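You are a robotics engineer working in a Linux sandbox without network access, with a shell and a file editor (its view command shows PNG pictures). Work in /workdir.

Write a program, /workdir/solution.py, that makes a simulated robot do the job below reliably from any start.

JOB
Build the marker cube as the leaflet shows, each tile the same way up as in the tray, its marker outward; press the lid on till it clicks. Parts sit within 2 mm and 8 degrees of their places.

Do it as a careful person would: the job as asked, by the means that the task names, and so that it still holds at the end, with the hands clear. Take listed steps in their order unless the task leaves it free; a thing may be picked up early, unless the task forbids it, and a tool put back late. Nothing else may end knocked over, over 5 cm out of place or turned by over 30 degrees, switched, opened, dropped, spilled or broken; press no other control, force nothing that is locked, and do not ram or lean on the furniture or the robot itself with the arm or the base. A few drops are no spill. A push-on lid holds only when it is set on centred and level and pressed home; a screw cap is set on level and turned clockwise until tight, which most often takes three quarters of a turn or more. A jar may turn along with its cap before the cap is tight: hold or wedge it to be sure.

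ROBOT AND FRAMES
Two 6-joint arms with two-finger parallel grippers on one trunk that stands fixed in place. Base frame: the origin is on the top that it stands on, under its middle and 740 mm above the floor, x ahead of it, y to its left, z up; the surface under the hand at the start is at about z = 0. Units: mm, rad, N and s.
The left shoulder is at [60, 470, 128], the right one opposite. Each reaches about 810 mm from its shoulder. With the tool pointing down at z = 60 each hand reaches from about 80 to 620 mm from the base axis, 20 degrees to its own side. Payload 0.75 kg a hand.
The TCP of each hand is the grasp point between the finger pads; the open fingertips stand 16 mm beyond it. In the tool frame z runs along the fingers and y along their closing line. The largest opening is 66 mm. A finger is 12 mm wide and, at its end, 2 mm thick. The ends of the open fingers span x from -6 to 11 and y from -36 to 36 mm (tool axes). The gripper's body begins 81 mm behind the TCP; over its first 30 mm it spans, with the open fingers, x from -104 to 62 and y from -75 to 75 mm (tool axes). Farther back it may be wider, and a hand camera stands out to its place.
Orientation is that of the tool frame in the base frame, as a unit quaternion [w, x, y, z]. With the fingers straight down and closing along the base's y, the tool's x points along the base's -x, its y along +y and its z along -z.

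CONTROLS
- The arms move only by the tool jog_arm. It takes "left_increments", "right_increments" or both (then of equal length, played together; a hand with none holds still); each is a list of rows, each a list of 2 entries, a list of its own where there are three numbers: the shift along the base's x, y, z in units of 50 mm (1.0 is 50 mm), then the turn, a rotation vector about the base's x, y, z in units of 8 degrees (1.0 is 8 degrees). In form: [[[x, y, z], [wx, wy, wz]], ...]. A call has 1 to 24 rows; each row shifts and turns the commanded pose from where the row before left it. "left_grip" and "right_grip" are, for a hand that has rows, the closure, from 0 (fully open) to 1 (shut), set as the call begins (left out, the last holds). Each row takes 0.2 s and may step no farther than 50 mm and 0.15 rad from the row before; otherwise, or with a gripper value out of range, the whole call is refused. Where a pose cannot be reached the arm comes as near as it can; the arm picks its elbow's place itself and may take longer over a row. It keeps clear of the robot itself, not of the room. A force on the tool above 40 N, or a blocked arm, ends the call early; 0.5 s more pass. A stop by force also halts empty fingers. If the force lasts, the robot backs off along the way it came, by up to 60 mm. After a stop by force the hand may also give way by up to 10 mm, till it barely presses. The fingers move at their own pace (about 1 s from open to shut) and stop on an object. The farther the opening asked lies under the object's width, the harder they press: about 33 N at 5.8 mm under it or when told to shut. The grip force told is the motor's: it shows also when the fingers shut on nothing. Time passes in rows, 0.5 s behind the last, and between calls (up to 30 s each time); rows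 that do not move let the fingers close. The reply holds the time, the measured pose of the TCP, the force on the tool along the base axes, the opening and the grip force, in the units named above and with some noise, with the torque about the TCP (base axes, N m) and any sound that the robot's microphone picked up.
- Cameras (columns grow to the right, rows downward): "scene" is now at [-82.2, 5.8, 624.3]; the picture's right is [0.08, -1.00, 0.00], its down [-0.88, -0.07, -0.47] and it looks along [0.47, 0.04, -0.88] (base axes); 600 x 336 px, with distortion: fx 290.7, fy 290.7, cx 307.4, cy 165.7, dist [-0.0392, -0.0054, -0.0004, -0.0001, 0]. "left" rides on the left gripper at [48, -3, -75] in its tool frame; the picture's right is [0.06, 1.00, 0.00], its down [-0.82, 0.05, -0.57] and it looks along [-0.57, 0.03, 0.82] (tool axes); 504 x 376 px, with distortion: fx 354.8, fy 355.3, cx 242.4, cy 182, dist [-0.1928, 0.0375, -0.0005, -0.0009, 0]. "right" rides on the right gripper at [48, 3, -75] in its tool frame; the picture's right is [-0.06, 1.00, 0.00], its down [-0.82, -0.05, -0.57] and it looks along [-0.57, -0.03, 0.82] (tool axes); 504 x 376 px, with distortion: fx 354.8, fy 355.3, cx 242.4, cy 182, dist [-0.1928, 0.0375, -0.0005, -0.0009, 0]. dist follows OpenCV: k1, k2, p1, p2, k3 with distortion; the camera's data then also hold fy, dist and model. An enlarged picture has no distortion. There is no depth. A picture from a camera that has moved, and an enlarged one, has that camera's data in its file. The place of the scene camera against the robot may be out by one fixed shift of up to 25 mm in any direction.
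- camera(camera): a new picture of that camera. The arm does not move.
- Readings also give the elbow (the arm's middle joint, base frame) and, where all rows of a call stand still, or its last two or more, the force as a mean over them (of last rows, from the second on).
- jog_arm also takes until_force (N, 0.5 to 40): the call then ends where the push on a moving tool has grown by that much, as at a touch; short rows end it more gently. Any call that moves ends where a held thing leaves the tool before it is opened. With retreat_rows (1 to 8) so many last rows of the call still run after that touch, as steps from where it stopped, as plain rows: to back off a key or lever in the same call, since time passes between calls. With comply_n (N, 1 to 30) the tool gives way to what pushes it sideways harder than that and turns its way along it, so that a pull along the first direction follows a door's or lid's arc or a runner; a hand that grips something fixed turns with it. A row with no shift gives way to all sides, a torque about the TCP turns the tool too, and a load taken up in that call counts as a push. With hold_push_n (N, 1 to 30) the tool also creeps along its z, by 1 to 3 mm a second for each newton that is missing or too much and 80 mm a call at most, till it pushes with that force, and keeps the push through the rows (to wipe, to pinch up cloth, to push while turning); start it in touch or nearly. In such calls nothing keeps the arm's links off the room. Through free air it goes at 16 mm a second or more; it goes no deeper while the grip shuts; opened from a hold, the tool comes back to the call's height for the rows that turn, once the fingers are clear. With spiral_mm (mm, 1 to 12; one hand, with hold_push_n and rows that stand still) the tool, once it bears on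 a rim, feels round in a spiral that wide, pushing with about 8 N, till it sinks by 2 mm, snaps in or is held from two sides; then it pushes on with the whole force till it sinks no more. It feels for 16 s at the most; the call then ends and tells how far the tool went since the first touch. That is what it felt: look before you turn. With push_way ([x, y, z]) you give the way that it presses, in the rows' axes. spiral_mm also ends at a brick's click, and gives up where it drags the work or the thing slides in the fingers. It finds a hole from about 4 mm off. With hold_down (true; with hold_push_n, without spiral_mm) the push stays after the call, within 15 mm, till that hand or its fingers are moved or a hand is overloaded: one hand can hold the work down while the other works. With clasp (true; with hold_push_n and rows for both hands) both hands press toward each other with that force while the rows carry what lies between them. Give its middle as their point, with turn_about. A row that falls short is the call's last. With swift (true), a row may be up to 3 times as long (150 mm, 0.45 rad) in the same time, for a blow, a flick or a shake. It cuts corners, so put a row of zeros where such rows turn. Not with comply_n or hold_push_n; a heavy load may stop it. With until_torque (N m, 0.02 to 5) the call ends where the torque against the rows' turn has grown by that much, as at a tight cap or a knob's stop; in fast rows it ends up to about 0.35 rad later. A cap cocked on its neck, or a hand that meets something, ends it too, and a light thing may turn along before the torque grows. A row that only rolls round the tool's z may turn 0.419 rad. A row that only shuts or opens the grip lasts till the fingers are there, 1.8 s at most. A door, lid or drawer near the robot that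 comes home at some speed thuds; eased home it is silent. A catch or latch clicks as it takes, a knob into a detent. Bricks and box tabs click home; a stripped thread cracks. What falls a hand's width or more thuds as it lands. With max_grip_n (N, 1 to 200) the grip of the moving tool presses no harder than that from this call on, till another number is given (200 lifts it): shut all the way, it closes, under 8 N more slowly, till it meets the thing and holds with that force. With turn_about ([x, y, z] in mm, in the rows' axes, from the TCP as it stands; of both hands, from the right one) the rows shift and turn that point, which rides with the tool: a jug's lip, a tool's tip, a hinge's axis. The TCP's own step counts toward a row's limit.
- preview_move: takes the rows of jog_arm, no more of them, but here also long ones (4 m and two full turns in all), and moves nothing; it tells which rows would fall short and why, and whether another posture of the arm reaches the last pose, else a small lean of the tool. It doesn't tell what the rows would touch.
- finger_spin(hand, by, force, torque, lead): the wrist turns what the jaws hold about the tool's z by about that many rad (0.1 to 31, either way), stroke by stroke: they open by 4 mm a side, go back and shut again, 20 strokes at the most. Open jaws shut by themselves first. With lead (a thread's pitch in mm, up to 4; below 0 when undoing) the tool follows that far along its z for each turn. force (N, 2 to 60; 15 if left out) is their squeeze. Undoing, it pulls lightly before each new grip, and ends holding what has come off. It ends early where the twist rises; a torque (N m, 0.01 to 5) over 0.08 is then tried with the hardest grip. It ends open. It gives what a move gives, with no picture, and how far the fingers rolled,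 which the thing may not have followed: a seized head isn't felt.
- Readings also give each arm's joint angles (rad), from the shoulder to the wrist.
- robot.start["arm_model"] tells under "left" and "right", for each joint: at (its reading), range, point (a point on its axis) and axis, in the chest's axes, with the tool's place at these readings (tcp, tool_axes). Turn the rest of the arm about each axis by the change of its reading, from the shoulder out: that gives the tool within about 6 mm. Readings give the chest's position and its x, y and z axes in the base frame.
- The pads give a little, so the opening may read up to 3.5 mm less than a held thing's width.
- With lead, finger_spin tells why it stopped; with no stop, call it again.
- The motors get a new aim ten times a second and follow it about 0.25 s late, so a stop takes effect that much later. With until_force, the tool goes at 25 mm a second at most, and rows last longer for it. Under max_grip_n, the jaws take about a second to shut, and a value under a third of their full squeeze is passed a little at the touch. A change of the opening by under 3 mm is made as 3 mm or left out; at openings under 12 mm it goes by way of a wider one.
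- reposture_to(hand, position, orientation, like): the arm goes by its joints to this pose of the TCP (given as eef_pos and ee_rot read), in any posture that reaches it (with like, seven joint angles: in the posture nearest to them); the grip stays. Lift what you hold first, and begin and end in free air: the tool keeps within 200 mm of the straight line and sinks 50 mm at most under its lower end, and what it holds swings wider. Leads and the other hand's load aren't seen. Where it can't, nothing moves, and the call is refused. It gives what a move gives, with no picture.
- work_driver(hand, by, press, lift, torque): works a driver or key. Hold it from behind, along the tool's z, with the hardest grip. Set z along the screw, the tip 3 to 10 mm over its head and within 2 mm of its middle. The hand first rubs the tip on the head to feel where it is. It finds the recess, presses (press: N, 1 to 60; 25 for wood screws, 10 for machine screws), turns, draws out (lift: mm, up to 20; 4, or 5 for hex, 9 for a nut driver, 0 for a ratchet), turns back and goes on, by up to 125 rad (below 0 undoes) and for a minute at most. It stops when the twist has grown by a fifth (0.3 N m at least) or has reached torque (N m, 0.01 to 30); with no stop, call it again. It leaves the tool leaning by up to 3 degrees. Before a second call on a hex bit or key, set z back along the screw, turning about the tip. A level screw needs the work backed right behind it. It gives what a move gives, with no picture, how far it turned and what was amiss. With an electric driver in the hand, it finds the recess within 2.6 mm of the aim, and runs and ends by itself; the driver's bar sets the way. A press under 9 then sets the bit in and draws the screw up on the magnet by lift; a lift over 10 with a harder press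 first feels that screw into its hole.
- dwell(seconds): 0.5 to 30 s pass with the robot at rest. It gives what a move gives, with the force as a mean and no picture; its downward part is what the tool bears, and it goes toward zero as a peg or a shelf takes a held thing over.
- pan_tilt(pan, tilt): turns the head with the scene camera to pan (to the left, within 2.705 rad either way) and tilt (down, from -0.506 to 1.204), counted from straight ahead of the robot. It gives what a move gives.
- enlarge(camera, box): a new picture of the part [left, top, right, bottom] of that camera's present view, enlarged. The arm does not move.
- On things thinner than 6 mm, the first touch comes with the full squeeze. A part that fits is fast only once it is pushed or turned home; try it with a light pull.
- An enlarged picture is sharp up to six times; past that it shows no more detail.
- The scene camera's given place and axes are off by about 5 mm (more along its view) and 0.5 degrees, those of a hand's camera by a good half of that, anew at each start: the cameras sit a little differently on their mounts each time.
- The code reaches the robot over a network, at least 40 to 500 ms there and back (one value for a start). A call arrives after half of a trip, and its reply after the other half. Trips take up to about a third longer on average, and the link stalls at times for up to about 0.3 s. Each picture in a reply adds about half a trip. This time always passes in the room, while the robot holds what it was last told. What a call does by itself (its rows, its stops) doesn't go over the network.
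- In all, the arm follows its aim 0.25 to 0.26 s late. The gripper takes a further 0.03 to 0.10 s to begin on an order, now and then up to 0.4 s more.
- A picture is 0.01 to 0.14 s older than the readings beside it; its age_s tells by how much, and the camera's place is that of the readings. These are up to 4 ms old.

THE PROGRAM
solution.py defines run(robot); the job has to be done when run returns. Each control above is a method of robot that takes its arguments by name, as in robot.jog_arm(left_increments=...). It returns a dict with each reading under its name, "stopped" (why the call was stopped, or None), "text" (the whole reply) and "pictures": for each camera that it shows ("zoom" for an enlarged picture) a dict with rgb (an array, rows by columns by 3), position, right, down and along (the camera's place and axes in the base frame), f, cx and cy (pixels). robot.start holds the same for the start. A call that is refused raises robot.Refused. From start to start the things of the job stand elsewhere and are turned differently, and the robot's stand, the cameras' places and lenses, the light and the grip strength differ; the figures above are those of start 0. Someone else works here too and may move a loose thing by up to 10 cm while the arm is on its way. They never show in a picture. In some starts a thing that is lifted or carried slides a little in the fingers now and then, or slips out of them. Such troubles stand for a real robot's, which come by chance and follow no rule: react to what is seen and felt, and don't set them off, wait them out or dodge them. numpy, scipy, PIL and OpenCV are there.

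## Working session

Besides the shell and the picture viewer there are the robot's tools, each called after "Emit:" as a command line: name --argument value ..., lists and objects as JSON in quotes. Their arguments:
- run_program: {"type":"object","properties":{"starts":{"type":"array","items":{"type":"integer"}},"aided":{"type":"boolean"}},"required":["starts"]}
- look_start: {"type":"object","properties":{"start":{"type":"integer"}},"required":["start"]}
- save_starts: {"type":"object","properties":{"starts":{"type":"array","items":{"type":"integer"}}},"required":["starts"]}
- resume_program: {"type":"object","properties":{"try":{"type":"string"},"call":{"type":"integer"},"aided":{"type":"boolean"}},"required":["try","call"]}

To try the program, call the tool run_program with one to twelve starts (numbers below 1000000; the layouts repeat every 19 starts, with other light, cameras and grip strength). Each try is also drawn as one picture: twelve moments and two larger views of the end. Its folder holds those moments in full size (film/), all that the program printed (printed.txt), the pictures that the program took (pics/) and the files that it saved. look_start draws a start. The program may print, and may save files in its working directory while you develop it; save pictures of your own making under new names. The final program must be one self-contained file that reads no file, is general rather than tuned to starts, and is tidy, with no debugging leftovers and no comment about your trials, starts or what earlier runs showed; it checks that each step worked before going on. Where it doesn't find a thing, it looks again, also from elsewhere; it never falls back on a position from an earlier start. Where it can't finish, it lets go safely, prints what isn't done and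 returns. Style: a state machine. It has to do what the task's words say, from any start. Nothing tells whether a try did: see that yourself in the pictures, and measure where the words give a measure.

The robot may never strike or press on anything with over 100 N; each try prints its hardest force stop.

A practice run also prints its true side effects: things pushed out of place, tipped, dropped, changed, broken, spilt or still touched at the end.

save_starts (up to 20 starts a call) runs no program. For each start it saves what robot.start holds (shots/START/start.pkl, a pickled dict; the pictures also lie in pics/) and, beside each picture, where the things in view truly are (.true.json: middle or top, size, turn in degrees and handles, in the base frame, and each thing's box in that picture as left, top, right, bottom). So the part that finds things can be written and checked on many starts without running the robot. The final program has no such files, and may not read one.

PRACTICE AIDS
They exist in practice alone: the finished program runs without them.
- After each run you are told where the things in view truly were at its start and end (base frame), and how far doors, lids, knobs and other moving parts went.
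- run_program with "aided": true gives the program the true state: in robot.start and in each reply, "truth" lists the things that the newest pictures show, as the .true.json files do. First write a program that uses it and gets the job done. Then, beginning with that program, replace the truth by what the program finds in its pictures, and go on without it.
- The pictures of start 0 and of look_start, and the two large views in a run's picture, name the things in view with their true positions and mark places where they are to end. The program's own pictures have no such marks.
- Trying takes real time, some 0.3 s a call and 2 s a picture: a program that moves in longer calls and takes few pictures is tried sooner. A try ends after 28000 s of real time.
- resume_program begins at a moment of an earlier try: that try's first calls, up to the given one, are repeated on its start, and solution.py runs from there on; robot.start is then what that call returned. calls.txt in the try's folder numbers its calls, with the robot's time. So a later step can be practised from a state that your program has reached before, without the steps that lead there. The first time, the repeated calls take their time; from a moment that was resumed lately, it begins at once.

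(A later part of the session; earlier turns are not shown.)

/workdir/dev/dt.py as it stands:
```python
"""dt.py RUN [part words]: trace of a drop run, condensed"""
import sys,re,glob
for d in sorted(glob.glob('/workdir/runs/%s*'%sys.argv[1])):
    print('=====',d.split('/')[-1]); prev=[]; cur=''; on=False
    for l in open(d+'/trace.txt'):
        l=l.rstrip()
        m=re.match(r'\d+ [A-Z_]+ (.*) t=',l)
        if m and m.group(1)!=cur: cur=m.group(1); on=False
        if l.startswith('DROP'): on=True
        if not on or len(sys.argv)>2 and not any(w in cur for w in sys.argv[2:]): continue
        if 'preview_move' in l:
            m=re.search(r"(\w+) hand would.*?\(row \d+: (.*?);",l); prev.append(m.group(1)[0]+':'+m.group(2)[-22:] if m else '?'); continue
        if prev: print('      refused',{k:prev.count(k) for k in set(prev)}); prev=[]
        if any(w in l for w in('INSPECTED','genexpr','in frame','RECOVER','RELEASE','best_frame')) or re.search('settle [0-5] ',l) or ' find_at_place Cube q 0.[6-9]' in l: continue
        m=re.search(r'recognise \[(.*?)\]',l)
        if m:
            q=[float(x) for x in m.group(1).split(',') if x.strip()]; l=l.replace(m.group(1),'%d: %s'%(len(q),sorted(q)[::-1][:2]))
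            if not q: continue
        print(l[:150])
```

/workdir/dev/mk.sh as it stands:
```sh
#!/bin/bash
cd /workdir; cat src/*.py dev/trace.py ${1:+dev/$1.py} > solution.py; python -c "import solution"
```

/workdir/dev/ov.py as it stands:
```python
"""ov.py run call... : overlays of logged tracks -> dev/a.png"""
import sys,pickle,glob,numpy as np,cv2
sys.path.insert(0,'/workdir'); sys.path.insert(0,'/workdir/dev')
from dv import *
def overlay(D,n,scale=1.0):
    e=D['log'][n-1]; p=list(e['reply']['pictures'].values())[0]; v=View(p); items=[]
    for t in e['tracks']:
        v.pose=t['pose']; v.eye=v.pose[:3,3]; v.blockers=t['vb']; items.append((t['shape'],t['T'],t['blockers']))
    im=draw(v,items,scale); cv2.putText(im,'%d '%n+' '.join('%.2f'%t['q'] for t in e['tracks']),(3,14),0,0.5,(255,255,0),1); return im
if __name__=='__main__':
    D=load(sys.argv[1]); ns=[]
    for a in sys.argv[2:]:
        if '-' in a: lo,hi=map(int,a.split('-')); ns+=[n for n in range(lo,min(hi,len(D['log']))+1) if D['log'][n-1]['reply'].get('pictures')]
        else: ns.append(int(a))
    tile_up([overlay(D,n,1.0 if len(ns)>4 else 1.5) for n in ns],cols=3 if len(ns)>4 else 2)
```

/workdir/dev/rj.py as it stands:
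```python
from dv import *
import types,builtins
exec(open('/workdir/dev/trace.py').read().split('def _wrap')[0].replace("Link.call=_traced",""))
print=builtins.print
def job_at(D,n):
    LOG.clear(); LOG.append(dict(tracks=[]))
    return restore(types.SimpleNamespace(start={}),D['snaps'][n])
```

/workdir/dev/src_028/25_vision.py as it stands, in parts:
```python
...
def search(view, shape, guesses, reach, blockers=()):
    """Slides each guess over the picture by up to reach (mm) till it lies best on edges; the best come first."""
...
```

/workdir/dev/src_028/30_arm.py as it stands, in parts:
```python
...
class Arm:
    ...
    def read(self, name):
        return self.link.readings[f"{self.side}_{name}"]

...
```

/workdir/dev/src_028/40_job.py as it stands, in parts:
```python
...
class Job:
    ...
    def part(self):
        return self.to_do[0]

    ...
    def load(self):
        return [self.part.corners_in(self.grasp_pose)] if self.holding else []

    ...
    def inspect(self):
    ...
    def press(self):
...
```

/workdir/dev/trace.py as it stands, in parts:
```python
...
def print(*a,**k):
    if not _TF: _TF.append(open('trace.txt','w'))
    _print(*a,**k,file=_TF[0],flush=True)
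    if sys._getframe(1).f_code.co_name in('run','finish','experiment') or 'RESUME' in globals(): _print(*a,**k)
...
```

Emit:
run_program --starts '[1,2,3,4,5,6,7,8]'

```text
start 1: the program ran to its end; ended at 588 s after 377 calls; force stops 0; side effects: none; picture: runs/029_start1/film.png
truly, at the start (base frame, mm): cube frame middle [154.0, -27.0, 25.0], turned -72.0 degrees; brass ballast middle [63.0, 128.0, 11.0], turned -56.0 degrees; rubber damper middle [43.0, 232.0, 9.0], turned -90.0 degrees; motion sensor middle [135.0, 232.0, 9.0], turned -90.0 degrees; red marker tile middle [140.0, -148.0, 26.0], turned -90.0 degrees; green marker tile middle [50.0, -232.0, 26.0], turned -90.0 degrees; yellow marker tile middle [140.0, -232.0, 26.0], turned -90.0 degrees; orange marker tile middle [50.0, -148.0, 26.0], turned -90.0 degrees; cube lid middle [149.0, 134.0, 11.0], turned 60.0 degrees; marker cube leaflet middle [415.0, -56.0, 133.0], turned -96.0 degrees; marker tile tray middle [95.0, -190.0, 7.0], turned -90.0 degrees; cube core tray middle [95.0, 190.0, 6.0], turned -90.0 degrees
truly, at the end (base frame, mm): cube frame middle [152.0, -24.0, 25.0], turned -73.0 degrees; brass ballast middle [152.0, -25.0, 13.0], turned -98.0 degrees; red marker tile middle [129.0, -32.0, 28.0], turned -73.0 degrees; cube lid middle [152.0, -24.0, 50.0], turned -73.0 degrees; cube core tray middle [95.0, 190.0, 6.0], turned -90.0 degrees; marker tile tray middle [94.0, -185.0, 7.0], turned -90.0 degrees; marker cube leaflet middle [415.0, -56.0, 133.0], turned -96.0 degrees
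carry: dropped on purpose
inspect: the rubber damper is not at its place
carry: dropped on purpose
carry: dropped on purpose
carry: dropped on purpose
the cube is built

start 2: the program ran to its end; ended at 647 s after 367 calls; force stops 0; side effects: none; picture: runs/029_start2/film.png
truly, at the start (base frame, mm): cube frame middle [164.0, -20.0, 25.0], turned -120.0 degrees; brass ballast middle [134.0, 162.0, 11.0], turned -152.0 degrees; rubber damper middle [93.0, 232.0, 9.0], turned -90.0 degrees; motion sensor middle [185.0, 232.0, 9.0], turned -90.0 degrees; red marker tile middle [190.0, -148.0, 26.0], turned -90.0 degrees; green marker tile middle [100.0, -232.0, 26.0], turned -90.0 degrees; yellow marker tile middle [190.0, -232.0, 26.0], turned -90.0 degrees; orange marker tile middle [100.0, -148.0, 26.0], turned -90.0 degrees; cube lid middle [107.0, 73.0, 9.0], turned -90.0 degrees; marker cube leaflet middle [468.0, 23.0, 133.0], turned -96.0 degrees; cube core tray middle [145.0, 190.0, 6.0], turned -90.0 degrees; marker tile tray middle [145.0, -190.0, 7.0], turned -90.0 degrees
truly, at the end (base frame, mm): cube frame middle [160.0, -12.0, 25.0], turned -119.0 degrees; brass ballast middle [160.0, -12.0, 13.0], turned -171.0 degrees; rubber damper middle [160.0, -12.0, 25.0], turned -162.0 degrees; red marker tile middle [140.0, -1.0, 28.0], turned -119.0 degrees; cube lid middle [160.0, -12.0, 50.0], turned -119.0 degrees; cube core tray middle [145.0, 190.0, 6.0], turned -90.0 degrees; marker tile tray middle [145.0, -192.0, 7.0], turned -90.0 degrees; marker cube leaflet middle [468.0, 23.0, 133.0], turned -96.0 degrees
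carry: dropped on purpose
inspect: the rubber damper is not at its place
carry: dropped on purpose
inspect: the red tile is not at its place
carry: dropped on purpose
inspect: the green tile is not at its place
carry: dropped on purpose
the cube is built

start 3: the program ran to its end; ended at 601 s after 397 calls; force stops 0; side effects: none; picture: runs/029_start3/film.png
truly, at the start (base frame, mm): cube frame middle [211.0, -24.0, 25.0], turned -75.0 degrees; brass ballast middle [121.0, 119.0, 11.0], turned 102.0 degrees; rubber damper middle [93.0, 232.0, 9.0], turned -90.0 degrees; motion sensor middle [185.0, 232.0, 9.0], turned -90.0 degrees; red marker tile middle [190.0, -148.0, 26.0], turned -90.0 degrees; green marker tile middle [100.0, -232.0, 26.0], turned -90.0 degrees; yellow marker tile middle [190.0, -232.0, 26.0], turned -90.0 degrees; orange marker tile middle [100.0, -148.0, 26.0], turned -90.0 degrees; cube lid middle [188.0, 165.0, 11.0], turned -179.0 degrees; marker cube leaflet middle [454.0, -63.0, 133.0], turned -96.0 degrees; marker tile tray middle [145.0, -190.0, 7.0], turned -90.0 degrees; cube core tray middle [145.0, 190.0, 6.0], turned -90.0 degrees
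truly, at the end (base frame, mm): cube frame middle [112.0, 4.0, 25.0], turned -78.0 degrees; brass ballast middle [113.0, 4.0, 13.0], turned 177.0 degrees; red marker tile middle [89.0, -1.0, 28.0], turned -78.0 degrees; cube lid middle [113.0, 4.0, 51.0], turned -78.0 degrees; marker tile tray middle [145.0, -190.0, 7.0], turned -90.0 degrees; cube core tray middle [145.0, 190.0, 6.0], turned -90.0 degrees; marker cube leaflet middle [454.0, -63.0, 133.0], turned -96.0 degrees
sight_frame: the frame is not where it was
carry: dropped on purpose
inspect: the brass ballast is not at its place
carry: dropped on purpose
inspect: the rubber damper is not at its place
carry: dropped on purpose
inspect: the red tile is not at its place
hand_over: the fingers hold something other than the red tile
carry: dropped on purpose
the cube is built

start 4: the program ran to its end; ended at 546 s after 374 calls; force stops 0; side effects: none; picture: runs/029_start4/film.png
truly, at the start (base frame, mm): cube frame middle [95.0, -26.0, 25.0], turned -91.0 degrees; brass ballast middle [59.0, 111.0, 11.0], turned -44.0 degrees; rubber damper middle [43.0, 232.0, 9.0], turned -90.0 degrees; motion sensor middle [135.0, 232.0, 9.0], turned -90.0 degrees; red marker tile middle [130.0, -147.0, 26.0], turned -88.0 degrees; green marker tile middle [42.0, -234.0, 26.0], turned -88.0 degrees; yellow marker tile middle [132.0, -231.0, 26.0], turned -88.0 degrees; orange marker tile middle [40.0, -150.0, 26.0], turned -88.0 degrees; cube lid middle [122.0, 132.0, 11.0], turned -7.0 degrees; marker cube leaflet middle [360.0, -42.0, 133.0], turned -99.0 degrees; cube core tray middle [95.0, 190.0, 6.0], turned -90.0 degrees; marker tile tray middle [86.0, -190.0, 7.0], turned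 -88.0 degrees
truly, at the end (base frame, mm): cube frame middle [94.0, -27.0, 25.0], turned -92.0 degrees; brass ballast middle [94.0, -27.0, 13.0], turned 43.0 degrees; rubber damper middle [94.0, -27.0, 25.0], turned -157.0 degrees; red marker tile middle [70.0, -26.0, 28.0], turned -92.0 degrees; cube lid middle [94.0, -27.0, 50.0], turned -93.0 degrees; cube core tray middle [95.0, 190.0, 6.0], turned -90.0 degrees; marker tile tray middle [86.0, -192.0, 7.0], turned -88.0 degrees; marker cube leaflet middle [360.0, -42.0, 133.0], turned -99.0 degrees
carry: dropped on purpose
carry: dropped on purpose
inspect: the motion sensor is not at its place
carry: dropped on purpose
inspect: the yellow tile is not at its place
carry: dropped on purpose
the cube is built

start 5: the program ran to its end; ended at 230 s after 127 calls; force stops 0; side effects: none; picture: runs/029_start5/film.png
truly, at the start (base frame, mm): cube frame middle [175.0, 78.0, 25.0], turned -86.0 degrees; brass ballast middle [98.0, 102.0, 7.0], turned -155.0 degrees; rubber damper middle [93.0, 282.0, 9.0], turned -90.0 degrees; motion sensor middle [185.0, 282.0, 9.0], turned -90.0 degrees; red marker tile middle [190.0, -98.0, 26.0], turned -90.0 degrees; green marker tile middle [100.0, -182.0, 26.0], turned -90.0 degrees; yellow marker tile middle [190.0, -182.0, 26.0], turned -90.0 degrees; orange marker tile middle [100.0, -98.0, 26.0], turned -90.0 degrees; cube lid middle [207.0, 197.0, 11.0], turned 45.0 degrees; marker cube leaflet middle [420.0, 1.0, 133.0], turned -92.0 degrees; marker tile tray middle [145.0, -140.0, 7.0], turned -90.0 degrees; cube core tray middle [145.0, 240.0, 6.0], turned -90.0 degrees
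truly, at the end (base frame, mm): cube frame middle [174.0, 79.0, 25.0], turned -86.0 degrees; brass ballast middle [173.0, 79.0, 13.0], turned -147.0 degrees; rubber damper middle [173.0, 79.0, 25.0], turned 1.0 degrees; motion sensor middle [177.0, 191.0, 22.0], turned -80.0 degrees; red marker tile middle [190.0, -98.0, 26.0], turned -90.0 degrees; green marker tile middle [100.0, -182.0, 26.0], turned -90.0 degrees; yellow marker tile middle [190.0, -182.0, 26.0], turned -90.0 degrees; orange marker tile middle [100.0, -98.0, 26.0], turned -90.0 degrees; cube lid middle [207.0, 198.0, 11.0], turned 45.0 degrees; cube core tray middle [145.0, 241.0, 6.0], turned -90.0 degrees; marker tile tray middle [145.0, -140.0, 7.0], turned -90.0 degrees; marker cube leaflet middle [420.0, 1.0, 133.0], turned -92.0 degrees
carry: dropped on purpose
carry: dropped on purpose
inspect: the motion sensor is not at its place
plan: no hand can bring the motion sensor to its place
inspect: the motion sensor is not at its place
plan: no hand can bring the motion sensor to its place
inspect: the motion sensor is not at its place
plan: no hand can bring the motion sensor to its place
inspect: the motion sensor is not at its place
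not fitted: motion sensor, red tile, green tile, yellow tile, orange tile, lid

start 6: the program ran to its end; ended at 499 s after 340 calls; force stops 0; side effects: none; picture: runs/029_start6/film.png
truly, at the start (base frame, mm): cube frame middle [182.0, -6.0, 25.0], turned -86.0 degrees; brass ballast middle [110.0, 25.0, 7.0], turned 11.0 degrees; rubber damper middle [93.0, 232.0, 9.0], turned -90.0 degrees; motion sensor middle [185.0, 232.0, 9.0], turned -90.0 degrees; red marker tile middle [188.0, -151.0, 26.0], turned -87.0 degrees; green marker tile middle [102.0, -239.0, 26.0], turned -87.0 degrees; yellow marker tile middle [192.0, -235.0, 26.0], turned -87.0 degrees; orange marker tile middle [98.0, -155.0, 26.0], turned -87.0 degrees; cube lid middle [164.0, 152.0, 11.0], turned -56.0 degrees; marker cube leaflet middle [399.0, 50.0, 133.0], turned -97.0 degrees; cube core tray middle [145.0, 190.0, 6.0], turned -90.0 degrees; marker tile tray middle [145.0, -195.0, 7.0], turned -87.0 degrees
truly, at the end (base frame, mm): cube frame middle [182.0, -6.0, 25.0], turned -86.0 degrees; brass ballast middle [182.0, -6.0, 13.0], turned -150.0 degrees; rubber damper middle [182.0, -6.0, 25.0], turned -74.0 degrees; motion sensor middle [22.0, 51.0, 13.0], turned -25.0 degrees; red marker tile middle [188.0, -151.0, 26.0], turned -87.0 degrees; green marker tile middle [102.0, -239.0, 26.0], turned -87.0 degrees; yellow marker tile middle [192.0, -235.0, 26.0], turned -87.0 degrees; orange marker tile middle [98.0, -155.0, 26.0], turned -87.0 degrees; cube lid middle [164.0, 152.0, 11.0], turned -56.0 degrees; cube core tray middle [145.0, 190.0, 6.0], turned -90.0 degrees; marker tile tray middle [145.0, -195.0, 7.0], turned -87.0 degrees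; marker cube leaflet middle [399.0, 50.0, 133.0], turned -97.0 degrees
carry: dropped on purpose
inspect: the brass ballast is not at its place
carry: dropped on purpose
inspect: the motion sensor is not at its place
inspect: the motion sensor is not at its place
inspect: the motion sensor is not at its place
inspect: the motion sensor is not at its place
inspect: the motion sensor is not at its place
approach: the motion sensor is not where it was
inspect: the motion sensor is not at its place
not fitted: motion sensor, red tile, green tile, yellow tile, orange tile, lid

start 7: the program ran to its end; ended at 555 s after 382 calls; force stops 0; side effects: none; picture: runs/029_start7/film.png
truly, at the start (base frame, mm): cube frame middle [170.0, -27.0, 25.0], turned -113.0 degrees; brass ballast middle [67.0, 157.0, 11.0], turned 95.0 degrees; rubber damper middle [93.0, 232.0, 9.0], turned -90.0 degrees; motion sensor middle [185.0, 232.0, 9.0], turned -90.0 degrees; red marker tile middle [195.0, -153.0, 26.0], turned -88.0 degrees; green marker tile middle [108.0, -240.0, 26.0], turned -88.0 degrees; yellow marker tile middle [198.0, -237.0, 26.0], turned -88.0 degrees; orange marker tile middle [105.0, -156.0, 26.0], turned -88.0 degrees; cube lid middle [185.0, 152.0, 11.0], turned -90.0 degrees; marker cube leaflet middle [416.0, 40.0, 133.0], turned -100.0 degrees; marker tile tray middle [151.0, -197.0, 7.0], turned -88.0 degrees; cube core tray middle [145.0, 190.0, 6.0], turned -90.0 degrees
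truly, at the end (base frame, mm): cube frame middle [172.0, -30.0, 25.0], turned -110.0 degrees; brass ballast middle [172.0, -30.0, 13.0], turned 83.0 degrees; rubber damper middle [172.0, -30.0, 25.0], turned -7.0 degrees; red marker tile middle [150.0, -22.0, 28.0], turned -110.0 degrees; cube lid middle [172.0, -30.0, 50.0], turned -110.0 degrees; marker tile tray middle [151.0, -196.0, 7.0], turned -88.0 degrees; cube core tray middle [145.0, 190.0, 6.0], turned -90.0 degrees; marker cube leaflet middle [416.0, 40.0, 133.0], turned -100.0 degrees
carry: dropped on purpose
inspect: the rubber damper is not at its place
carry: dropped on purpose
inspect: the green tile is not at its place
the cube is built

start 8: the program ran to its end; ended at 598 s after 359 calls; force stops 0; side effects: none; picture: runs/029_start8/film.png
truly, at the start (base frame, mm): cube frame middle [200.0, 42.0, 25.0], turned -76.0 degrees; brass ballast middle [98.0, 50.0, 7.0], turned -73.0 degrees; rubber damper middle [93.0, 232.0, 9.0], turned -90.0 degrees; motion sensor middle [185.0, 232.0, 9.0], turned -90.0 degrees; red marker tile middle [190.0, -148.0, 26.0], turned -90.0 degrees; green marker tile middle [100.0, -232.0, 26.0], turned -90.0 degrees; yellow marker tile middle [190.0, -232.0, 26.0], turned -90.0 degrees; orange marker tile middle [100.0, -148.0, 26.0], turned -90.0 degrees; cube lid middle [95.0, 153.0, 11.0], turned -18.0 degrees; marker cube leaflet middle [443.0, 88.0, 133.0], turned -90.0 degrees; cube core tray middle [145.0, 190.0, 6.0], turned -90.0 degrees; marker tile tray middle [145.0, -190.0, 7.0], turned -90.0 degrees
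truly, at the end (base frame, mm): cube frame middle [199.0, 45.0, 25.0], turned -78.0 degrees; brass ballast middle [198.0, 45.0, 13.0], turned -94.0 degrees; rubber damper middle [198.0, 45.0, 25.0], turned -72.0 degrees; red marker tile middle [175.0, 40.0, 28.0], turned -78.0 degrees; cube lid middle [199.0, 45.0, 50.0], turned -78.0 degrees; marker tile tray middle [145.0, -190.0, 7.0], turned -90.0 degrees; cube core tray middle [145.0, 190.0, 6.0], turned -90.0 degrees; marker cube leaflet middle [443.0, 88.0, 133.0], turned -90.0 degrees
carry: stopped in row 7 (left hand): the held thing left the tool; the commanded pose is now the measured one
inspect: the brass ballast is not at its place
carry: dropped on purpose
inspect: the red tile is not at its place
carry: dropped on purpose
inspect: the orange tile is not at its place
carry: dropped on purpose
inspect: the lid is not at its place
the cube is built
```

```bash
cd /workdir; tail -32 runs/029_start3/trace.txt | cut -c1-190; python dev/dt.py 029_start5 sensor | head -50;  python dev/dt.py 029_start6 sensor | head -70
```

```text
carry: dropped on purpose
361 RECOVER lid t=553
363 INSPECT lid t=556
      365 find_at_place Cube q 0.42 [101.76   0.59  -6.19] yaw -77.2 tilt [-0.2  0.1]
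      365 recognise [1.0, 1.0, 1.0, 1.0, 1.0, 1.0, 1.0, 0.39, 0.46, 1.0, 1.0, 1.0, 1.0, 1.0, 1.0, 1.0, 0.38, 1.0, 1.0, 1.0, 1.0, 1.0, 1.0, 1.0, 1.0] [ 97.98 -20.64  52.44] yaw -77.4 tilt [-0
365 PLAN lid t=557
   [366 preview_move] None ['right hand would fall short: row 2, 3, 4, 5, 6, 7 (row 2: the arm would meet the other arm; short by 27.0 mm and 0.017 rad; no clear posture reaches the last pos
   plan left  source [109.49 -19.72  57.35] yaw -77.4 tilt [-0.3  1.2] tool yaw 13 tip [ -0.  -13.    1.5] place yaw 13 pitch 0
367 APPROACH lid t=557
      369 recognise [1.0] [ 97.02 -20.58  52.35] yaw -77.5 tilt [-0.1  1.3]
      371 approach Plate q 1.00 [ 97.6  -20.21  52.56] yaw -77.5 tilt [-0.3  1.3]
371 GRASP lid t=565
   settle 1 left [-0.32  0.23 -1.14]
375 CARRY lid t=571
      377 best_frame [0.87] [101.56   0.27  -4.59] yaw -77.1 tilt [-0.3 -0.1]
377 ENGAGE lid t=572
   379 in frame [-0.22 -0.95 10.32] yaw 0.0 tilt [ 0.1 -0.4] z 60.32 F [-0.5, -3.3, 5.0] tip [  0.12 -13.15   0.67]
   settle 1 left [ 0.02 -0.32  3.62]
   382 in frame [-0.35 -0.1   2.2 ] yaw -0.1 tilt [0.2 0.7] z 52.20 F [-1.6, 9.3, 2.1] tip [  0.12 -13.15   0.64]
382 RELEASE lid t=578
   384 in frame [ 0.04 -0.13  2.05] yaw 0.1 tilt [-0. -0.] z 52.05 F [0.6, -18.7, -0.1] tip [  0.11 -13.16   0.65]
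   [385 jog_arm] None ['heard: snap']
385 INSPECT lid t=581
      387 find_at_place Cube q 0.71 [101.12   0.15  -5.11] yaw -77.1 tilt [-0.1  0. ]
      387 INSPECTED q 1.00 colour 1.00 [-0.04 -0.09  2.18] yaw 0.1 tilt [-0.2  0. ]
387 PRESS lid t=582
   settle 0 left [-0.57  0.75  3.46]
393 INSPECT lid t=594
      395 find_at_place Cube q 0.74 [101.55  -0.18  -5.45] yaw -77.2 tilt [ 0.5 -0.3]
      395 INSPECTED q 1.00 colour 1.00 [-0.3   0.19  2.51] yaw 0.1 tilt [-0.6 -0.4]
395 FINISH  t=596
the cube is built
===== 029_start5
DROP motion sensor route [186.7 197.9  74.2] yaw -176 up [-0.  0. -1.]
carry: dropped on purpose
93 INSPECT motion sensor t=154
      95 find_at_place Cube q 0.91 [180.2   85.06  -3.73] yaw -85.7 tilt [0.1 0. ]
inspect: the motion sensor is not at its place
97 SURVEY motion sensor t=161
      101 recognise [25: [0.93, 0.92]] [174.65 195.35  24.34] yaw -4.0 tilt [ 1.  -2.7]
101 PLAN motion sensor t=165
plan: no hand can bring the motion sensor to its place
103 INSPECT motion sensor t=175
      105 find_at_place Cube q 0.90 [180.61  85.34  -3.79] yaw -85.7 tilt [0.  0.1]
inspect: the motion sensor is not at its place
107 SURVEY motion sensor t=184
      111 recognise [25: [0.93, 0.92]] [175.04 195.6   23.55] yaw 6.1 tilt [ 0.8 -2.9]
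111 PLAN motion sensor t=188
plan: no hand can bring the motion sensor to its place
113 INSPECT motion sensor t=197
      115 find_at_place Cube q 0.91 [180.31  85.    -3.92] yaw -85.7 tilt [0. 0.]
inspect: the motion sensor is not at its place
117 SURVEY motion sensor t=206
      121 recognise [25: [0.92, 0.91]] [175.3  195.78  23.02] yaw -1.8 tilt [ 0.9 -3. ]
121 PLAN motion sensor t=210
plan: no hand can bring the motion sensor to its place
123 INSPECT motion sensor t=219
      125 find_at_place Cube q 0.89 [180.36  84.99  -3.8 ] yaw -85.7 tilt [0.  0.1]
inspect: the motion sensor is not at its place
125 FINISH motion sensor t=224
not fitted: motion sensor, red tile, green tile, yellow tile, orange tile, lid
===== 029_start6
DROP motion sensor frame [184.8  -8.1  83.3] yaw -176 up [ 0.  0. -1.]
carry: dropped on purpose
102 INSPECT motion sensor t=168
      104 find_at_place Cube q 0.85 [191.04   1.37   3.2 ] yaw -85.6 tilt [0.1 0.1]
inspect: the motion sensor is not at its place
106 SURVEY motion sensor t=173
      116 recognise [10: [0.4, 0.4]] None
135 INSPECT motion sensor t=218
      137 find_at_place Cube q 0.84 [191.45   1.05   3.3 ] yaw -85.6 tilt [-0.1 -0. ]
inspect: the motion sensor is not at its place
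139 SURVEY motion sensor t=227
      151 recognise [10: [0.39, 0.39]] None
      158 recognise [25: [0.95, 0.95]] [23.8 62.6 10.7] yaw 155 up [-0.   -1.    0.04]
158 PLAN motion sensor t=250
      refused {"l: meet the robot's body": 16, "r: meet the robot's body": 3}
   plan right MEET source [27.6 67.2 15. ] yaw 155 up [-0.   -1.    0.04] tool yaw 65 tip [0.01 3.   4.87] place yaw 94 pitch 88
178 SIGHT_FRAME motion sensor t=250
182 SURVEY motion sensor t=272
      194 recognise [10: [0.4, 0.39]] None
213 INSPECT motion sensor t=316
      215 find_at_place Cube q 0.88 [190.25 -13.47   3.42] yaw -85.8 tilt [-0.   0.1]
inspect: the motion sensor is not at its place
217 SURVEY motion sensor t=325
      229 recognise [10: [0.42, 0.42]] None
248 INSPECT motion sensor t=371
      250 find_at_place Cube q 0.85 [190.29 -13.47   3.32] yaw -85.9 tilt [-0.   0.2]
inspect: the motion sensor is not at its place
252 SURVEY motion sensor t=380
      264 recognise [10: [0.41, 0.41]] None
283 INSPECT motion sensor t=426
      285 find_at_place Cube q 0.85 [190.43 -13.88   3.14] yaw -85.9 tilt [-0.   0.1]
inspect: the motion sensor is not at its place
287 SURVEY motion sensor t=435
      299 recognise [10: [0.47, 0.46]] None
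      306 recognise [25: [0.97, 0.97]] [23.8 62.8 11.4] yaw 155 up [-0.   -1.    0.04]
306 PLAN motion sensor t=458
      refused {"l: meet the robot's body": 16, "r: meet the robot's body": 8}
   plan left MEET source [27.1 66.7 15. ] yaw 155 up [-0.   -1.    0.04] tool yaw 65 tip [0.01 3.   4.88] place yaw 94 pitch 88
331 APPROACH motion sensor t=458
      334 recognise [4: [0.33, 0.31]] None
approach: the motion sensor is not where it was
336 INSPECT motion sensor t=488
      338 find_at_place Cube q 0.83 [191.09   1.2    3.27] yaw -85.6 tilt [0.  0.1]
inspect: the motion sensor is not at its place
338 FINISH motion sensor t=493
not fitted: motion sensor, red tile, green tile, yellow tile, orange tile, lid
```

```bash
cd /workdir; for f in runs/02[1-9]_start*/trace.txt runs/02[01]_start*/printed.txt; do python - "$f" <<'E'
import sys,re
L=open(sys.argv[1]).read().split('\n'); st=''; out=[]; last=''
for l in L:
    m=re.match(r'\d+ ([A-Z_]+) (.*) t=',l)
    if m: st=m.group(1)+' '+m.group(2)
    if 'snap' in l or 'click' in l: out.append(st)
    m=re.search(r'INSPECTED q (\S+) colour \S+ \[(.*?)\]',l)
    if m and float(m.group(1))>0.6: last=m.group(2).split()[2]
if out and (out!=['PRESS lid'] or float(last)>0.3): print(sys.argv[1],out,last)
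E
done; ls runs/029_start3 runs/029_start3/pics | tail -20
```

```text
runs/021_start36/trace.txt ['PRESS lid'] 1.07
runs/022_start46/trace.txt ['PRESS lid'] 2.16
runs/022_start47/trace.txt ['PRESS lid'] 1.63
runs/024_start66/trace.txt ['PRESS lid'] 0.64
runs/024_start69/trace.txt ['RELEASE lid'] 0.37
runs/027_start3/trace.txt ['PRESS lid'] 2.35
runs/029_start3/trace.txt ['RELEASE lid'] 2.51
401_zoom.json
401_zoom.png
410_zoom.json
410_zoom.png
415_left.json
415_left.png
417_zoom.json
417_zoom.png
423_left.json
423_left.png
425_zoom.json
425_zoom.png
428_zoom.json
428_zoom.png
430_zoom.json
430_zoom.png
433_zoom.json
433_zoom.png
442_zoom.json
442_zoom.png
```

```bash
cd /workdir; ls runs/029_start3 runs/029_start3/film; for r in 022_start46 022_start47 021_start36 024_start66 024_start69; do echo == $r; grep -A30 "ENGAGE lid" runs/$r/trace.txt | grep -v "settle\|best_frame" | cut -c1-150 | tail -14; done; cat shots/0/pics/*scene.true.json | head -c 1500
```

```text
runs/029_start3:
calls.txt
film
film.png
log.pkl
pics
printed.txt
solution.py
trace.txt

runs/029_start3/film:
00_0s.png
01_21s.png
02_58s.png
03_86s.png
04_109s.png
05_139s.png
06_199s.png
07_249s.png
08_308s.png
09_385s.png
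10_531s.png
11_601s.png
== 022_start46
   242 in frame [-0.47  0.04  2.78] yaw 0.1 tilt [-0.4  1.1] z 52.78 F [-2.1, 5.6, 7.6] tip [-13.97  -0.12  -2.85]
242 RELEASE lid t=331
   244 in frame [-0.5   0.03  3.03] yaw -0.0 tilt [-0.4  0.3] z 53.03 F [4.1, -13.7, 4.6] tip [-13.98  -0.11  -2.86]
245 INSPECT lid t=335
      247 INSPECTED q 0.99 colour 1.00 [-0.59  0.33  2.16] yaw 0.1 tilt [-0.5 -0.4]
247 PRESS lid t=336
   [252 jog_arm] None ['heard: snap']
254 INSPECT lid t=349
      256 INSPECTED q 0.56 colour 1.00 [ 0.08  0.05 -0.7 ] yaw -0.0 tilt [-0.4 -2.4]
      256 INSPECTED q 0.56 colour 1.00 [-0.2   0.44  0.8 ] yaw -0.6 tilt [-1.1  0.8]
      256 INSPECTED q 0.56 colour 1.00 [-0.24  0.44  0.81] yaw -0.6 tilt [-1.1  0.7]
      256 <genexpr> Plate q 1.00 [194.71  40.91  49.02] yaw -75.5 tilt [ 0.  -0.1]
256 FINISH  t=350
the cube is built
== 022_start47
225 ENGAGE lid t=286
   227 in frame [-0.82  1.38 13.07] yaw -0.0 tilt [-0.3 -0.1] z 63.07 F [0.5, -3.0, 4.9] tip [-12.23  -0.16  -1.9 ]
   241 in frame [-0.19  0.28  3.35] yaw -0.4 tilt [-1.   0.6] z 53.35 F [-0.2, 10.1, 2.2] tip [-12.28  -0.17  -1.86]
241 RELEASE lid t=302
   243 in frame [-0.17  0.25  3.66] yaw -0.3 tilt [ 0.3 -0.1] z 53.66 F [3.1, -14.9, 3.2] tip [-12.26  -0.15  -1.88]
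244 INSPECT lid t=305
      246 INSPECTED q 1.00 colour 1.00 [-0.32 -0.29  2.9 ] yaw -0.5 tilt [-0.3 -0.3]
246 PRESS lid t=307
   [250 jog_arm] None ['heard: snap']
252 INSPECT lid t=317
      254 INSPECTED q 1.00 colour 1.00 [-0.33  0.01  1.63] yaw -0.5 tilt [-0.4 -0.2]
254 FINISH  t=318
the cube is built
== 021_start36
219 ENGAGE lid t=270
   221 in frame [ 0.62  0.23 12.29] yaw 0.3 tilt [0.1 0.2] z 62.29 F [0.3, -4.2, 5.2] tip [-12.93  -0.14  -1.31]
   223 in frame [-0.59  0.48  2.56] yaw 0.2 tilt [-0.5  1. ] z 52.56 F [-2.7, 6.6, 3.6] tip [-12.97  -0.13  -1.3 ]
223 RELEASE lid t=274
   225 in frame [-0.09  0.53  2.08] yaw 0.1 tilt [-0.6 -0. ] z 52.08 F [5.0, -16.3, 2.9] tip [-12.95  -0.13  -1.3 ]
226 INSPECT lid t=277
      228 track_frame Cube q 0.68 [160.33  19.    -4.16] yaw -75.7 tilt [0.2 0. ]
      228 INSPECTED q 1.00 colour 1.00 [-0.17  0.15  2.28] yaw -0.5 tilt [-0.3 -0.3]
228 PRESS lid t=278
   [232 jog_arm] None ['heard: snap']
235 INSPECT lid t=290
      237 INSPECTED q 1.00 colour 1.00 [-0.24  0.24  1.07] yaw -0.4 tilt [-0.6 -0.1]
237 FINISH  t=291
the cube is built
== 024_start66
239 ENGAGE lid t=386
   241 in frame [-2.03  1.17 10.3 ] yaw -0.6 tilt [-0.5  0. ] z 60.30 F [0.5, -3.1, 5.3] tip [-11.27  -0.13  -1.9 ]
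   246 in frame [-0.68 -0.28  2.32] yaw -0.8 tilt [-0.8  1. ] z 52.32 F [-0.9, 7.5, 3.8] tip [-11.28  -0.13  -1.9 ]
246 RELEASE lid t=396
   248 in frame [-0.3  -0.09  2.37] yaw -0.0 tilt [-0.   0.1] z 52.37 F [3.9, -15.5, 1.2] tip [-11.27  -0.13  -1.9 ]
249 INSPECT lid t=400
      251 INSPECTED q 1.00 colour 1.00 [-0.26  0.06  2.16] yaw -0.7 tilt [-0.2 -0.2]
251 PRESS lid t=402
   [255 jog_arm] None ['heard: snap']
257 INSPECT lid t=414
      259 INSPECTED q 1.00 colour 1.00 [-0.29 -0.08  0.64] yaw -0.5 tilt [-0.2 -0.1]
259 FINISH  t=416
the cube is built
== 024_start69
233 ENGAGE lid t=343
   235 in frame [-0.4  -0.6  10.49] yaw 0.7 tilt [-0.1  0.7] z 60.49 F [1.4, -2.8, 4.8] tip [  0.16 -12.02  -0.63]
   249 in frame [0.25 0.19 4.46] yaw 0.0 tilt [-0.2  1. ] z 54.46 F [-4.2, 15.7, 1.2] tip [  0.16 -12.03  -0.63]
249 RELEASE lid t=363
   251 in frame [ 0.33 -0.2   0.39] yaw 0.0 tilt [0.2 0.2] z 50.39 F [6.5, -20.5, 2.1] tip [  0.15 -12.02  -0.63]
   [252 jog_arm] None ['heard: snap']
252 INSPECT lid t=368
      254 INSPECTED q 1.00 colour 1.00 [ 0.13 -0.28  0.47] yaw 0.3 tilt [0.1 0.1]
254 PRESS lid t=369
260 INSPECT lid t=381
      262 INSPECTED q 1.00 colour 1.00 [ 0.14 -0.28  0.37] yaw 0.3 tilt [0.1 0.1]
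262 FINISH  t=382
the cube is built
{"time_s": 0.0, "things": [{"name": "cube frame", "centre": [155.0, -29.0, 25.0], "size": [56.0, 56.0, 50.0], "yaw": -120.0, "tilt": 0, "foot_top_z": [0.0, 50.0], "box": [317, 181, 354, 222]}, {"name": "brass ballast", "centre": [132.0, 166.0, 11.0], "size": [26.0, 26.0, 14.0], "yaw": -132.0, "tilt": 0, "foot_top_z": [4.0, 18.0], "box": [239, 202, 252, 214]}, {"name": "rubber damper", "centre": [93.0, 232.0, 9.0], "size": [26.0, 26.0, 9.0], "yaw": -90.0, "tilt": 0, "foot_top_z": [4.0, 13.0], "box": [205, 217, 219, 229]}, {"name": "motion sensor", "centre": [185.0, 232.0, 9.0], "size": [26.0, 26.0, 10.0], "yaw": -90.0, "tilt": 0, "foot_top_z": [4.0, 14.0], "box": [215, 178, 228, 190]}, {"name": "red marker tile", "centre": [190.0, -148.0, 26.0], "size": [39.0, 4.0, 44.0], "yaw": -90.0, "tilt": 0, "foot_top_z": [4.0, 48.0], "box": [379, 185, 401, 194]}, {"name": "green marker tile", "centre": [100.0, -232.0, 26.0], "size": [39.0, 4.0, 44.0], "yaw": -90.0, "tilt": 0, "foot_top_z": [4.0, 48.0], "box": [421, 229, 446, 237]}, {"name": "yellow marker tile", "centre": [190.0, -232.0, 26.0], "size": [39.0, 4.0, 44.0], "yaw": -90.0, "tilt": 0, "foot_top_z": [4.0, 48.0], "box": [417, 188, 439, 197]}, {"name": "orange marker tile", "centre": [100.0, -148.0, 26.0], "size": [39.0, 4.0, 44.0], "yaw": -90.0, "tilt": 0, "foot_top_z": [4.0, 48.0], "box": [381, 227, 404, 235]}, {"name": "cube lid", "centre": [215.0, 140.0, 11.0], "size": [56.0, 56.0, 13.0], "yaw": -172.0, "tilt": 1, "foot_top_z
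```

```bash
cd /workdir/dev; python ov.py ../runs/029_start3 384-395 2>&1 | tail -3; tail -30 ../runs/029_start3/calls.txt | cut -c1-220
```

```text
368 563.3 s jog_arm
369 563.5 s camera
370 564.9 s jog_arm
371 565.0 s enlarge
372 566.8 s jog_arm
373 567.8 s jog_arm
374 569.6 s jog_arm
375 570.8 s jog_arm
376 572.1 s jog_arm
377 572.2 s camera
378 574.6 s jog_arm
379 574.7 s enlarge
380 576.0 s jog_arm
381 577.5 s jog_arm
382 577.6 s enlarge
383 578.9 s jog_arm
384 579.0 s enlarge
385 580.7 s jog_arm
386 582.5 s jog_arm
387 582.6 s enlarge
388 585.2 s jog_arm
389 588.4 s jog_arm
390 589.5 s jog_arm
391 591.7 s jog_arm
392 592.9 s jog_arm
393 593.8 s reposture_to
394 595.6 s jog_arm
395 595.7 s enlarge
396 600.6 s jog_arm
397 601.4 s reposture_to
```

View /workdir/dev/a.png

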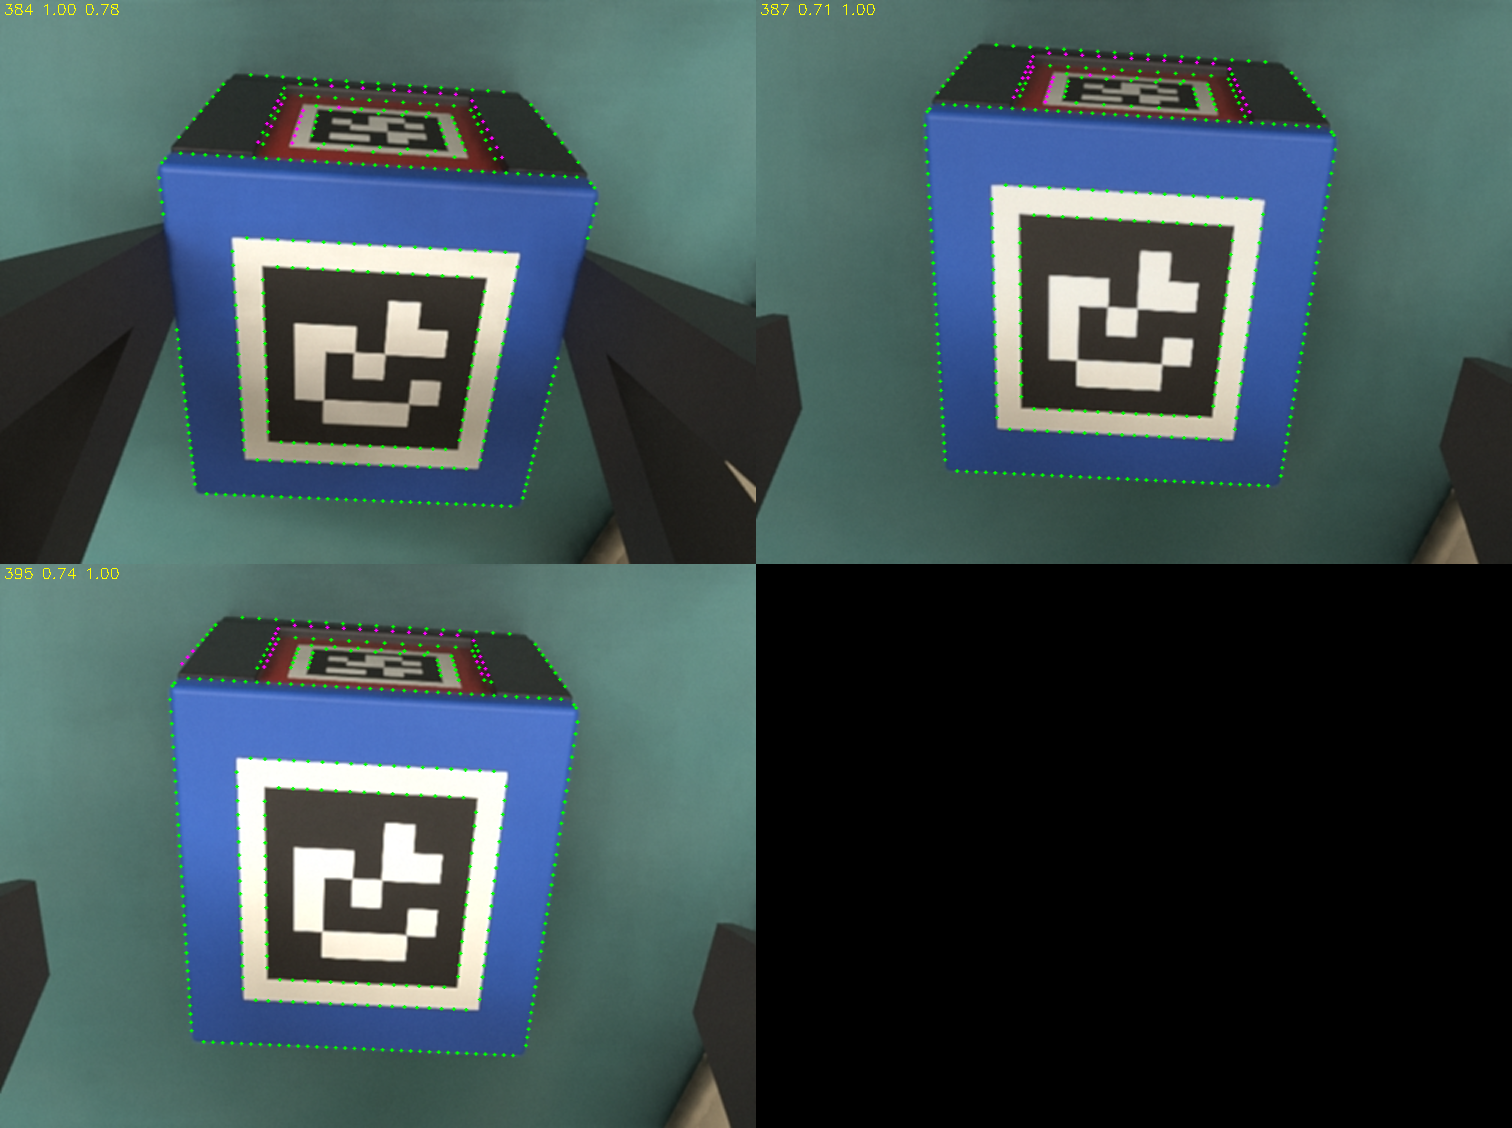

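```bash
cd /workdir; python - <<'E'
import json,glob
for t in json.load(open(glob.glob('shots/0/pics/*scene.true.json')[0]))['things']:
    print({k:v for k,v in t.items() if k!='box'})
E
cd dev; python - <<'E'
from rj import *
D=load('/workdir/runs/029_start3')
for n in range(381,396):
    e=D['log'][n-1]; r=e['last']
    print(n,e['name'],{k:v for k,v in e['args'].items() if 'increments' not in k and k in('hold_push_n','left_grip')},r['left_eef_pos'],r['left_wrist_force'],r['left_gripper_width'],e['reply'].get('heard'))
E
```

```text
{'name': 'cube frame', 'centre': [155.0, -29.0, 25.0], 'size': [56.0, 56.0, 50.0], 'yaw': -120.0, 'tilt': 0, 'foot_top_z': [0.0, 50.0]}
{'name': 'brass ballast', 'centre': [132.0, 166.0, 11.0], 'size': [26.0, 26.0, 14.0], 'yaw': -132.0, 'tilt': 0, 'foot_top_z': [4.0, 18.0]}
{'name': 'rubber damper', 'centre': [93.0, 232.0, 9.0], 'size': [26.0, 26.0, 9.0], 'yaw': -90.0, 'tilt': 0, 'foot_top_z': [4.0, 13.0]}
{'name': 'motion sensor', 'centre': [185.0, 232.0, 9.0], 'size': [26.0, 26.0, 10.0], 'yaw': -90.0, 'tilt': 0, 'foot_top_z': [4.0, 14.0]}
{'name': 'red marker tile', 'centre': [190.0, -148.0, 26.0], 'size': [39.0, 4.0, 44.0], 'yaw': -90.0, 'tilt': 0, 'foot_top_z': [4.0, 48.0]}
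{'name': 'green marker tile', 'centre': [100.0, -232.0, 26.0], 'size': [39.0, 4.0, 44.0], 'yaw': -90.0, 'tilt': 0, 'foot_top_z': [4.0, 48.0]}
{'name': 'yellow marker tile', 'centre': [190.0, -232.0, 26.0], 'size': [39.0, 4.0, 44.0], 'yaw': -90.0, 'tilt': 0, 'foot_top_z': [4.0, 48.0]}
{'name': 'orange marker tile', 'centre': [100.0, -148.0, 26.0], 'size': [39.0, 4.0, 44.0], 'yaw': -90.0, 'tilt': 0, 'foot_top_z': [4.0, 48.0]}
{'name': 'cube lid', 'centre': [215.0, 140.0, 11.0], 'size': [56.0, 56.0, 13.0], 'yaw': -172.0, 'tilt': 1, 'foot_top_z': [4.0, 18.0]}
{'name': 'marker cube leaflet', 'centre': [425.0, -43.0, 133.0], 'size': [420.0, 193.0, 265.0], 'yaw': -102.0, 'tilt': 0, 'foot_top_z': [0.0, 265.0]}
{'name': 'cube core tray', 'centre': [145.0, 190.0, 6.0], 'size': [190.0, 200.0, 12.0], 'yaw': -90.0, 'tilt': 0, 'foot_top_z': [0.0, 12.0]}
{'name': 'marker tile tray', 'centre': [145.0, -190.0, 7.0], 'size': [190.0, 200.0, 14.0], 'yaw': -90.0, 'tilt': 0, 'foot_top_z': [0.0, 14.0]}
381 jog_arm {} [101.4, -2.6, 64.2] [-1.6, 9.3, 2.1] 55.0 None
382 enlarge {} [101.4, -2.6, 64.2] [-1.6, 9.3, 2.1] 55.0 None
383 jog_arm {} [101.4, -2.8, 64.1] [0.6, -18.7, -0.1] 55.0 None
384 enlarge {} [101.4, -2.8, 64.1] [0.6, -18.7, -0.1] 55.0 None
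385 jog_arm {'left_grip': 0.0} [101.4, -2.6, 63.6] [0.9, -16.7, -1.8] 66.0 snap
386 jog_arm {'left_grip': 0.0} [100.1, -3.5, 121.0] [0.2, 0.6, -8.7] 66.0 None
387 enlarge {} [100.1, -3.5, 121.0] [0.2, 0.6, -8.7] 66.0 None
388 jog_arm {} [111.9, 0.9, 84.8] [-1.1, -3.6, 5.3] 66.0 None
389 jog_arm {'left_grip': 1.0} [112.1, 1.9, 82.7] [-1.0, 1.8, 2.7] 0.0 None
390 jog_arm {} [113.2, 0.6, 73.1] [-0.4, -4.0, 4.9] 0.0 None
391 jog_arm {'hold_push_n': 13} [113.3, 0.2, 69.7] [0.5, 2.6, 13.4] 0.0 None
392 jog_arm {} [114.1, 1.9, 90.1] [-1.3, 7.4, -6.5] 0.0 None
393 reposture_to {} [114.0, 2.2, 83.7] [0.9, -10.8, 3.2] 0.0 None
394 jog_arm {'left_grip': 0.0} [98.9, -3.9, 122.5] [1.4, 1.8, -8.0] 66.0 None
395 enlarge {} [98.9, -3.9, 122.5] [1.4, 1.8, -8.0] 66.0 None
```

```bash
cd /workdir; cat dev/rs.py dev/stop.py; cat > dev/e9.py <<'E'

def experiment(job):
    job.link.clicked=False; job.part.PUSHES=(13,22,29)
    job.press(); job.link.clicked=True; job.inspect()
E
python dev/rs.py /workdir/runs/029_start3 387 e9
```

```text
"""rs.py RUN CALL [experiment]: builds solution.py that resumes from the snapshot at that call"""
import sys,os,base64,zlib
sys.path.insert(0,'/workdir/dev')
from dv import *
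D=load(sys.argv[1]); n=int(sys.argv[2]); snap=D['snaps'][n]
os.system('/workdir/dev/mk.sh '+' '.join(sys.argv[3:]))
open('/workdir/solution.py','a').write('\nRESUME=%r\n'%base64.b64encode(zlib.compress(pickle.dumps(snap))).decode())
print('resume at',n,snap['job']['state'],snap['job']['to_do'][:1])


def experiment(job):
    n=len(job.fitted)
    while job.state is not State.DONE and len(job.fitted)==n:
        try: job.state=getattr(job,job.state.name.lower())()
        except Setback as s:
            print('SETBACK',s); job.setbacks+=1; job.state=State.RECOVER if job.setbacks<4 else State.FINISH
resume at 387 ('@state', 'PRESS') [('@part', 'lid')]
```

Emit:
resume_program --try "029_start3" --call 387

```text
start 3: the program ran to its end; ended at 601 s after 11 calls; force stops 0; side effects: none; picture: runs/030_start3/film.png
truly, at the start (base frame, mm): cube frame middle [211.0, -24.0, 25.0], turned -75.0 degrees; brass ballast middle [121.0, 119.0, 11.0], turned 102.0 degrees; rubber damper middle [93.0, 232.0, 9.0], turned -90.0 degrees; motion sensor middle [185.0, 232.0, 9.0], turned -90.0 degrees; red marker tile middle [190.0, -148.0, 26.0], turned -90.0 degrees; green marker tile middle [100.0, -232.0, 26.0], turned -90.0 degrees; yellow marker tile middle [190.0, -232.0, 26.0], turned -90.0 degrees; orange marker tile middle [100.0, -148.0, 26.0], turned -90.0 degrees; cube lid middle [188.0, 165.0, 11.0], turned -179.0 degrees; marker cube leaflet middle [454.0, -63.0, 133.0], turned -96.0 degrees; marker tile tray middle [145.0, -190.0, 7.0], turned -90.0 degrees; cube core tray middle [145.0, 190.0, 6.0], turned -90.0 degrees
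truly, at the end (base frame, mm): cube frame middle [113.0, -3.0, 25.0], turned -77.0 degrees; red marker tile middle [89.0, -8.0, 28.0], turned -77.0 degrees; cube lid middle [113.0, -3.0, 51.0], turned -77.0 degrees; cube core tray middle [145.0, 190.0, 6.0], turned -90.0 degrees; marker tile tray middle [145.0, -190.0, 7.0], turned -90.0 degrees; marker cube leaflet middle [454.0, -63.0, 133.0], turned -96.0 degrees
387 PRESS lid t=583
   settle 1 left [ 0.83 -1.25  2.98]
396 INSPECT lid t=599
      398 find_at_place Cube q 0.50 [101.87  -7.29  -3.7 ] yaw -77.2 tilt [0.1 0.1]
      398 INSPECTED q 1.00 colour 1.00 [-0.25  0.12  0.77] yaw 0.3 tilt [-0.2 -0.1]
```

```bash
cd /workdir/dev; cat ob.py | head -30; python ob.py 029_start6:116,151,158,334
```

```text
"""ob.py run:call,call run:call... : best part fit in each picture"""
from ov import *
def best(D,n,scale=0.8):
    e=D['log'][n-1]; p=list(e['reply']['pictures'].values())[0]; v=View(p); items=[]
    ts=[t for t in e['tracks'] if type(t['shape']).__name__!='Cube']
    if ts:
        t=max(ts,key=lambda t:t['q']); v.pose=t['pose']; v.eye=v.pose[:3,3]; v.blockers=t['vb']; items=[(t['shape'],t['T'],t['blockers'])]
    im=draw(v,items,scale*504/v.size[0]); cv2.putText(im,'%d %s'%(n,'%.2f'%t['q'] if ts else ''),(3,14),0,0.5,(255,255,0),1); return im
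ims=[]
for a in sys.argv[1:]:
    r,ns=a.split(':'); D=load('/workdir/runs/'+r); ims+=[best(D,int(n)) for n in ns.split(',')]
tile_up(ims,cols=4)
```

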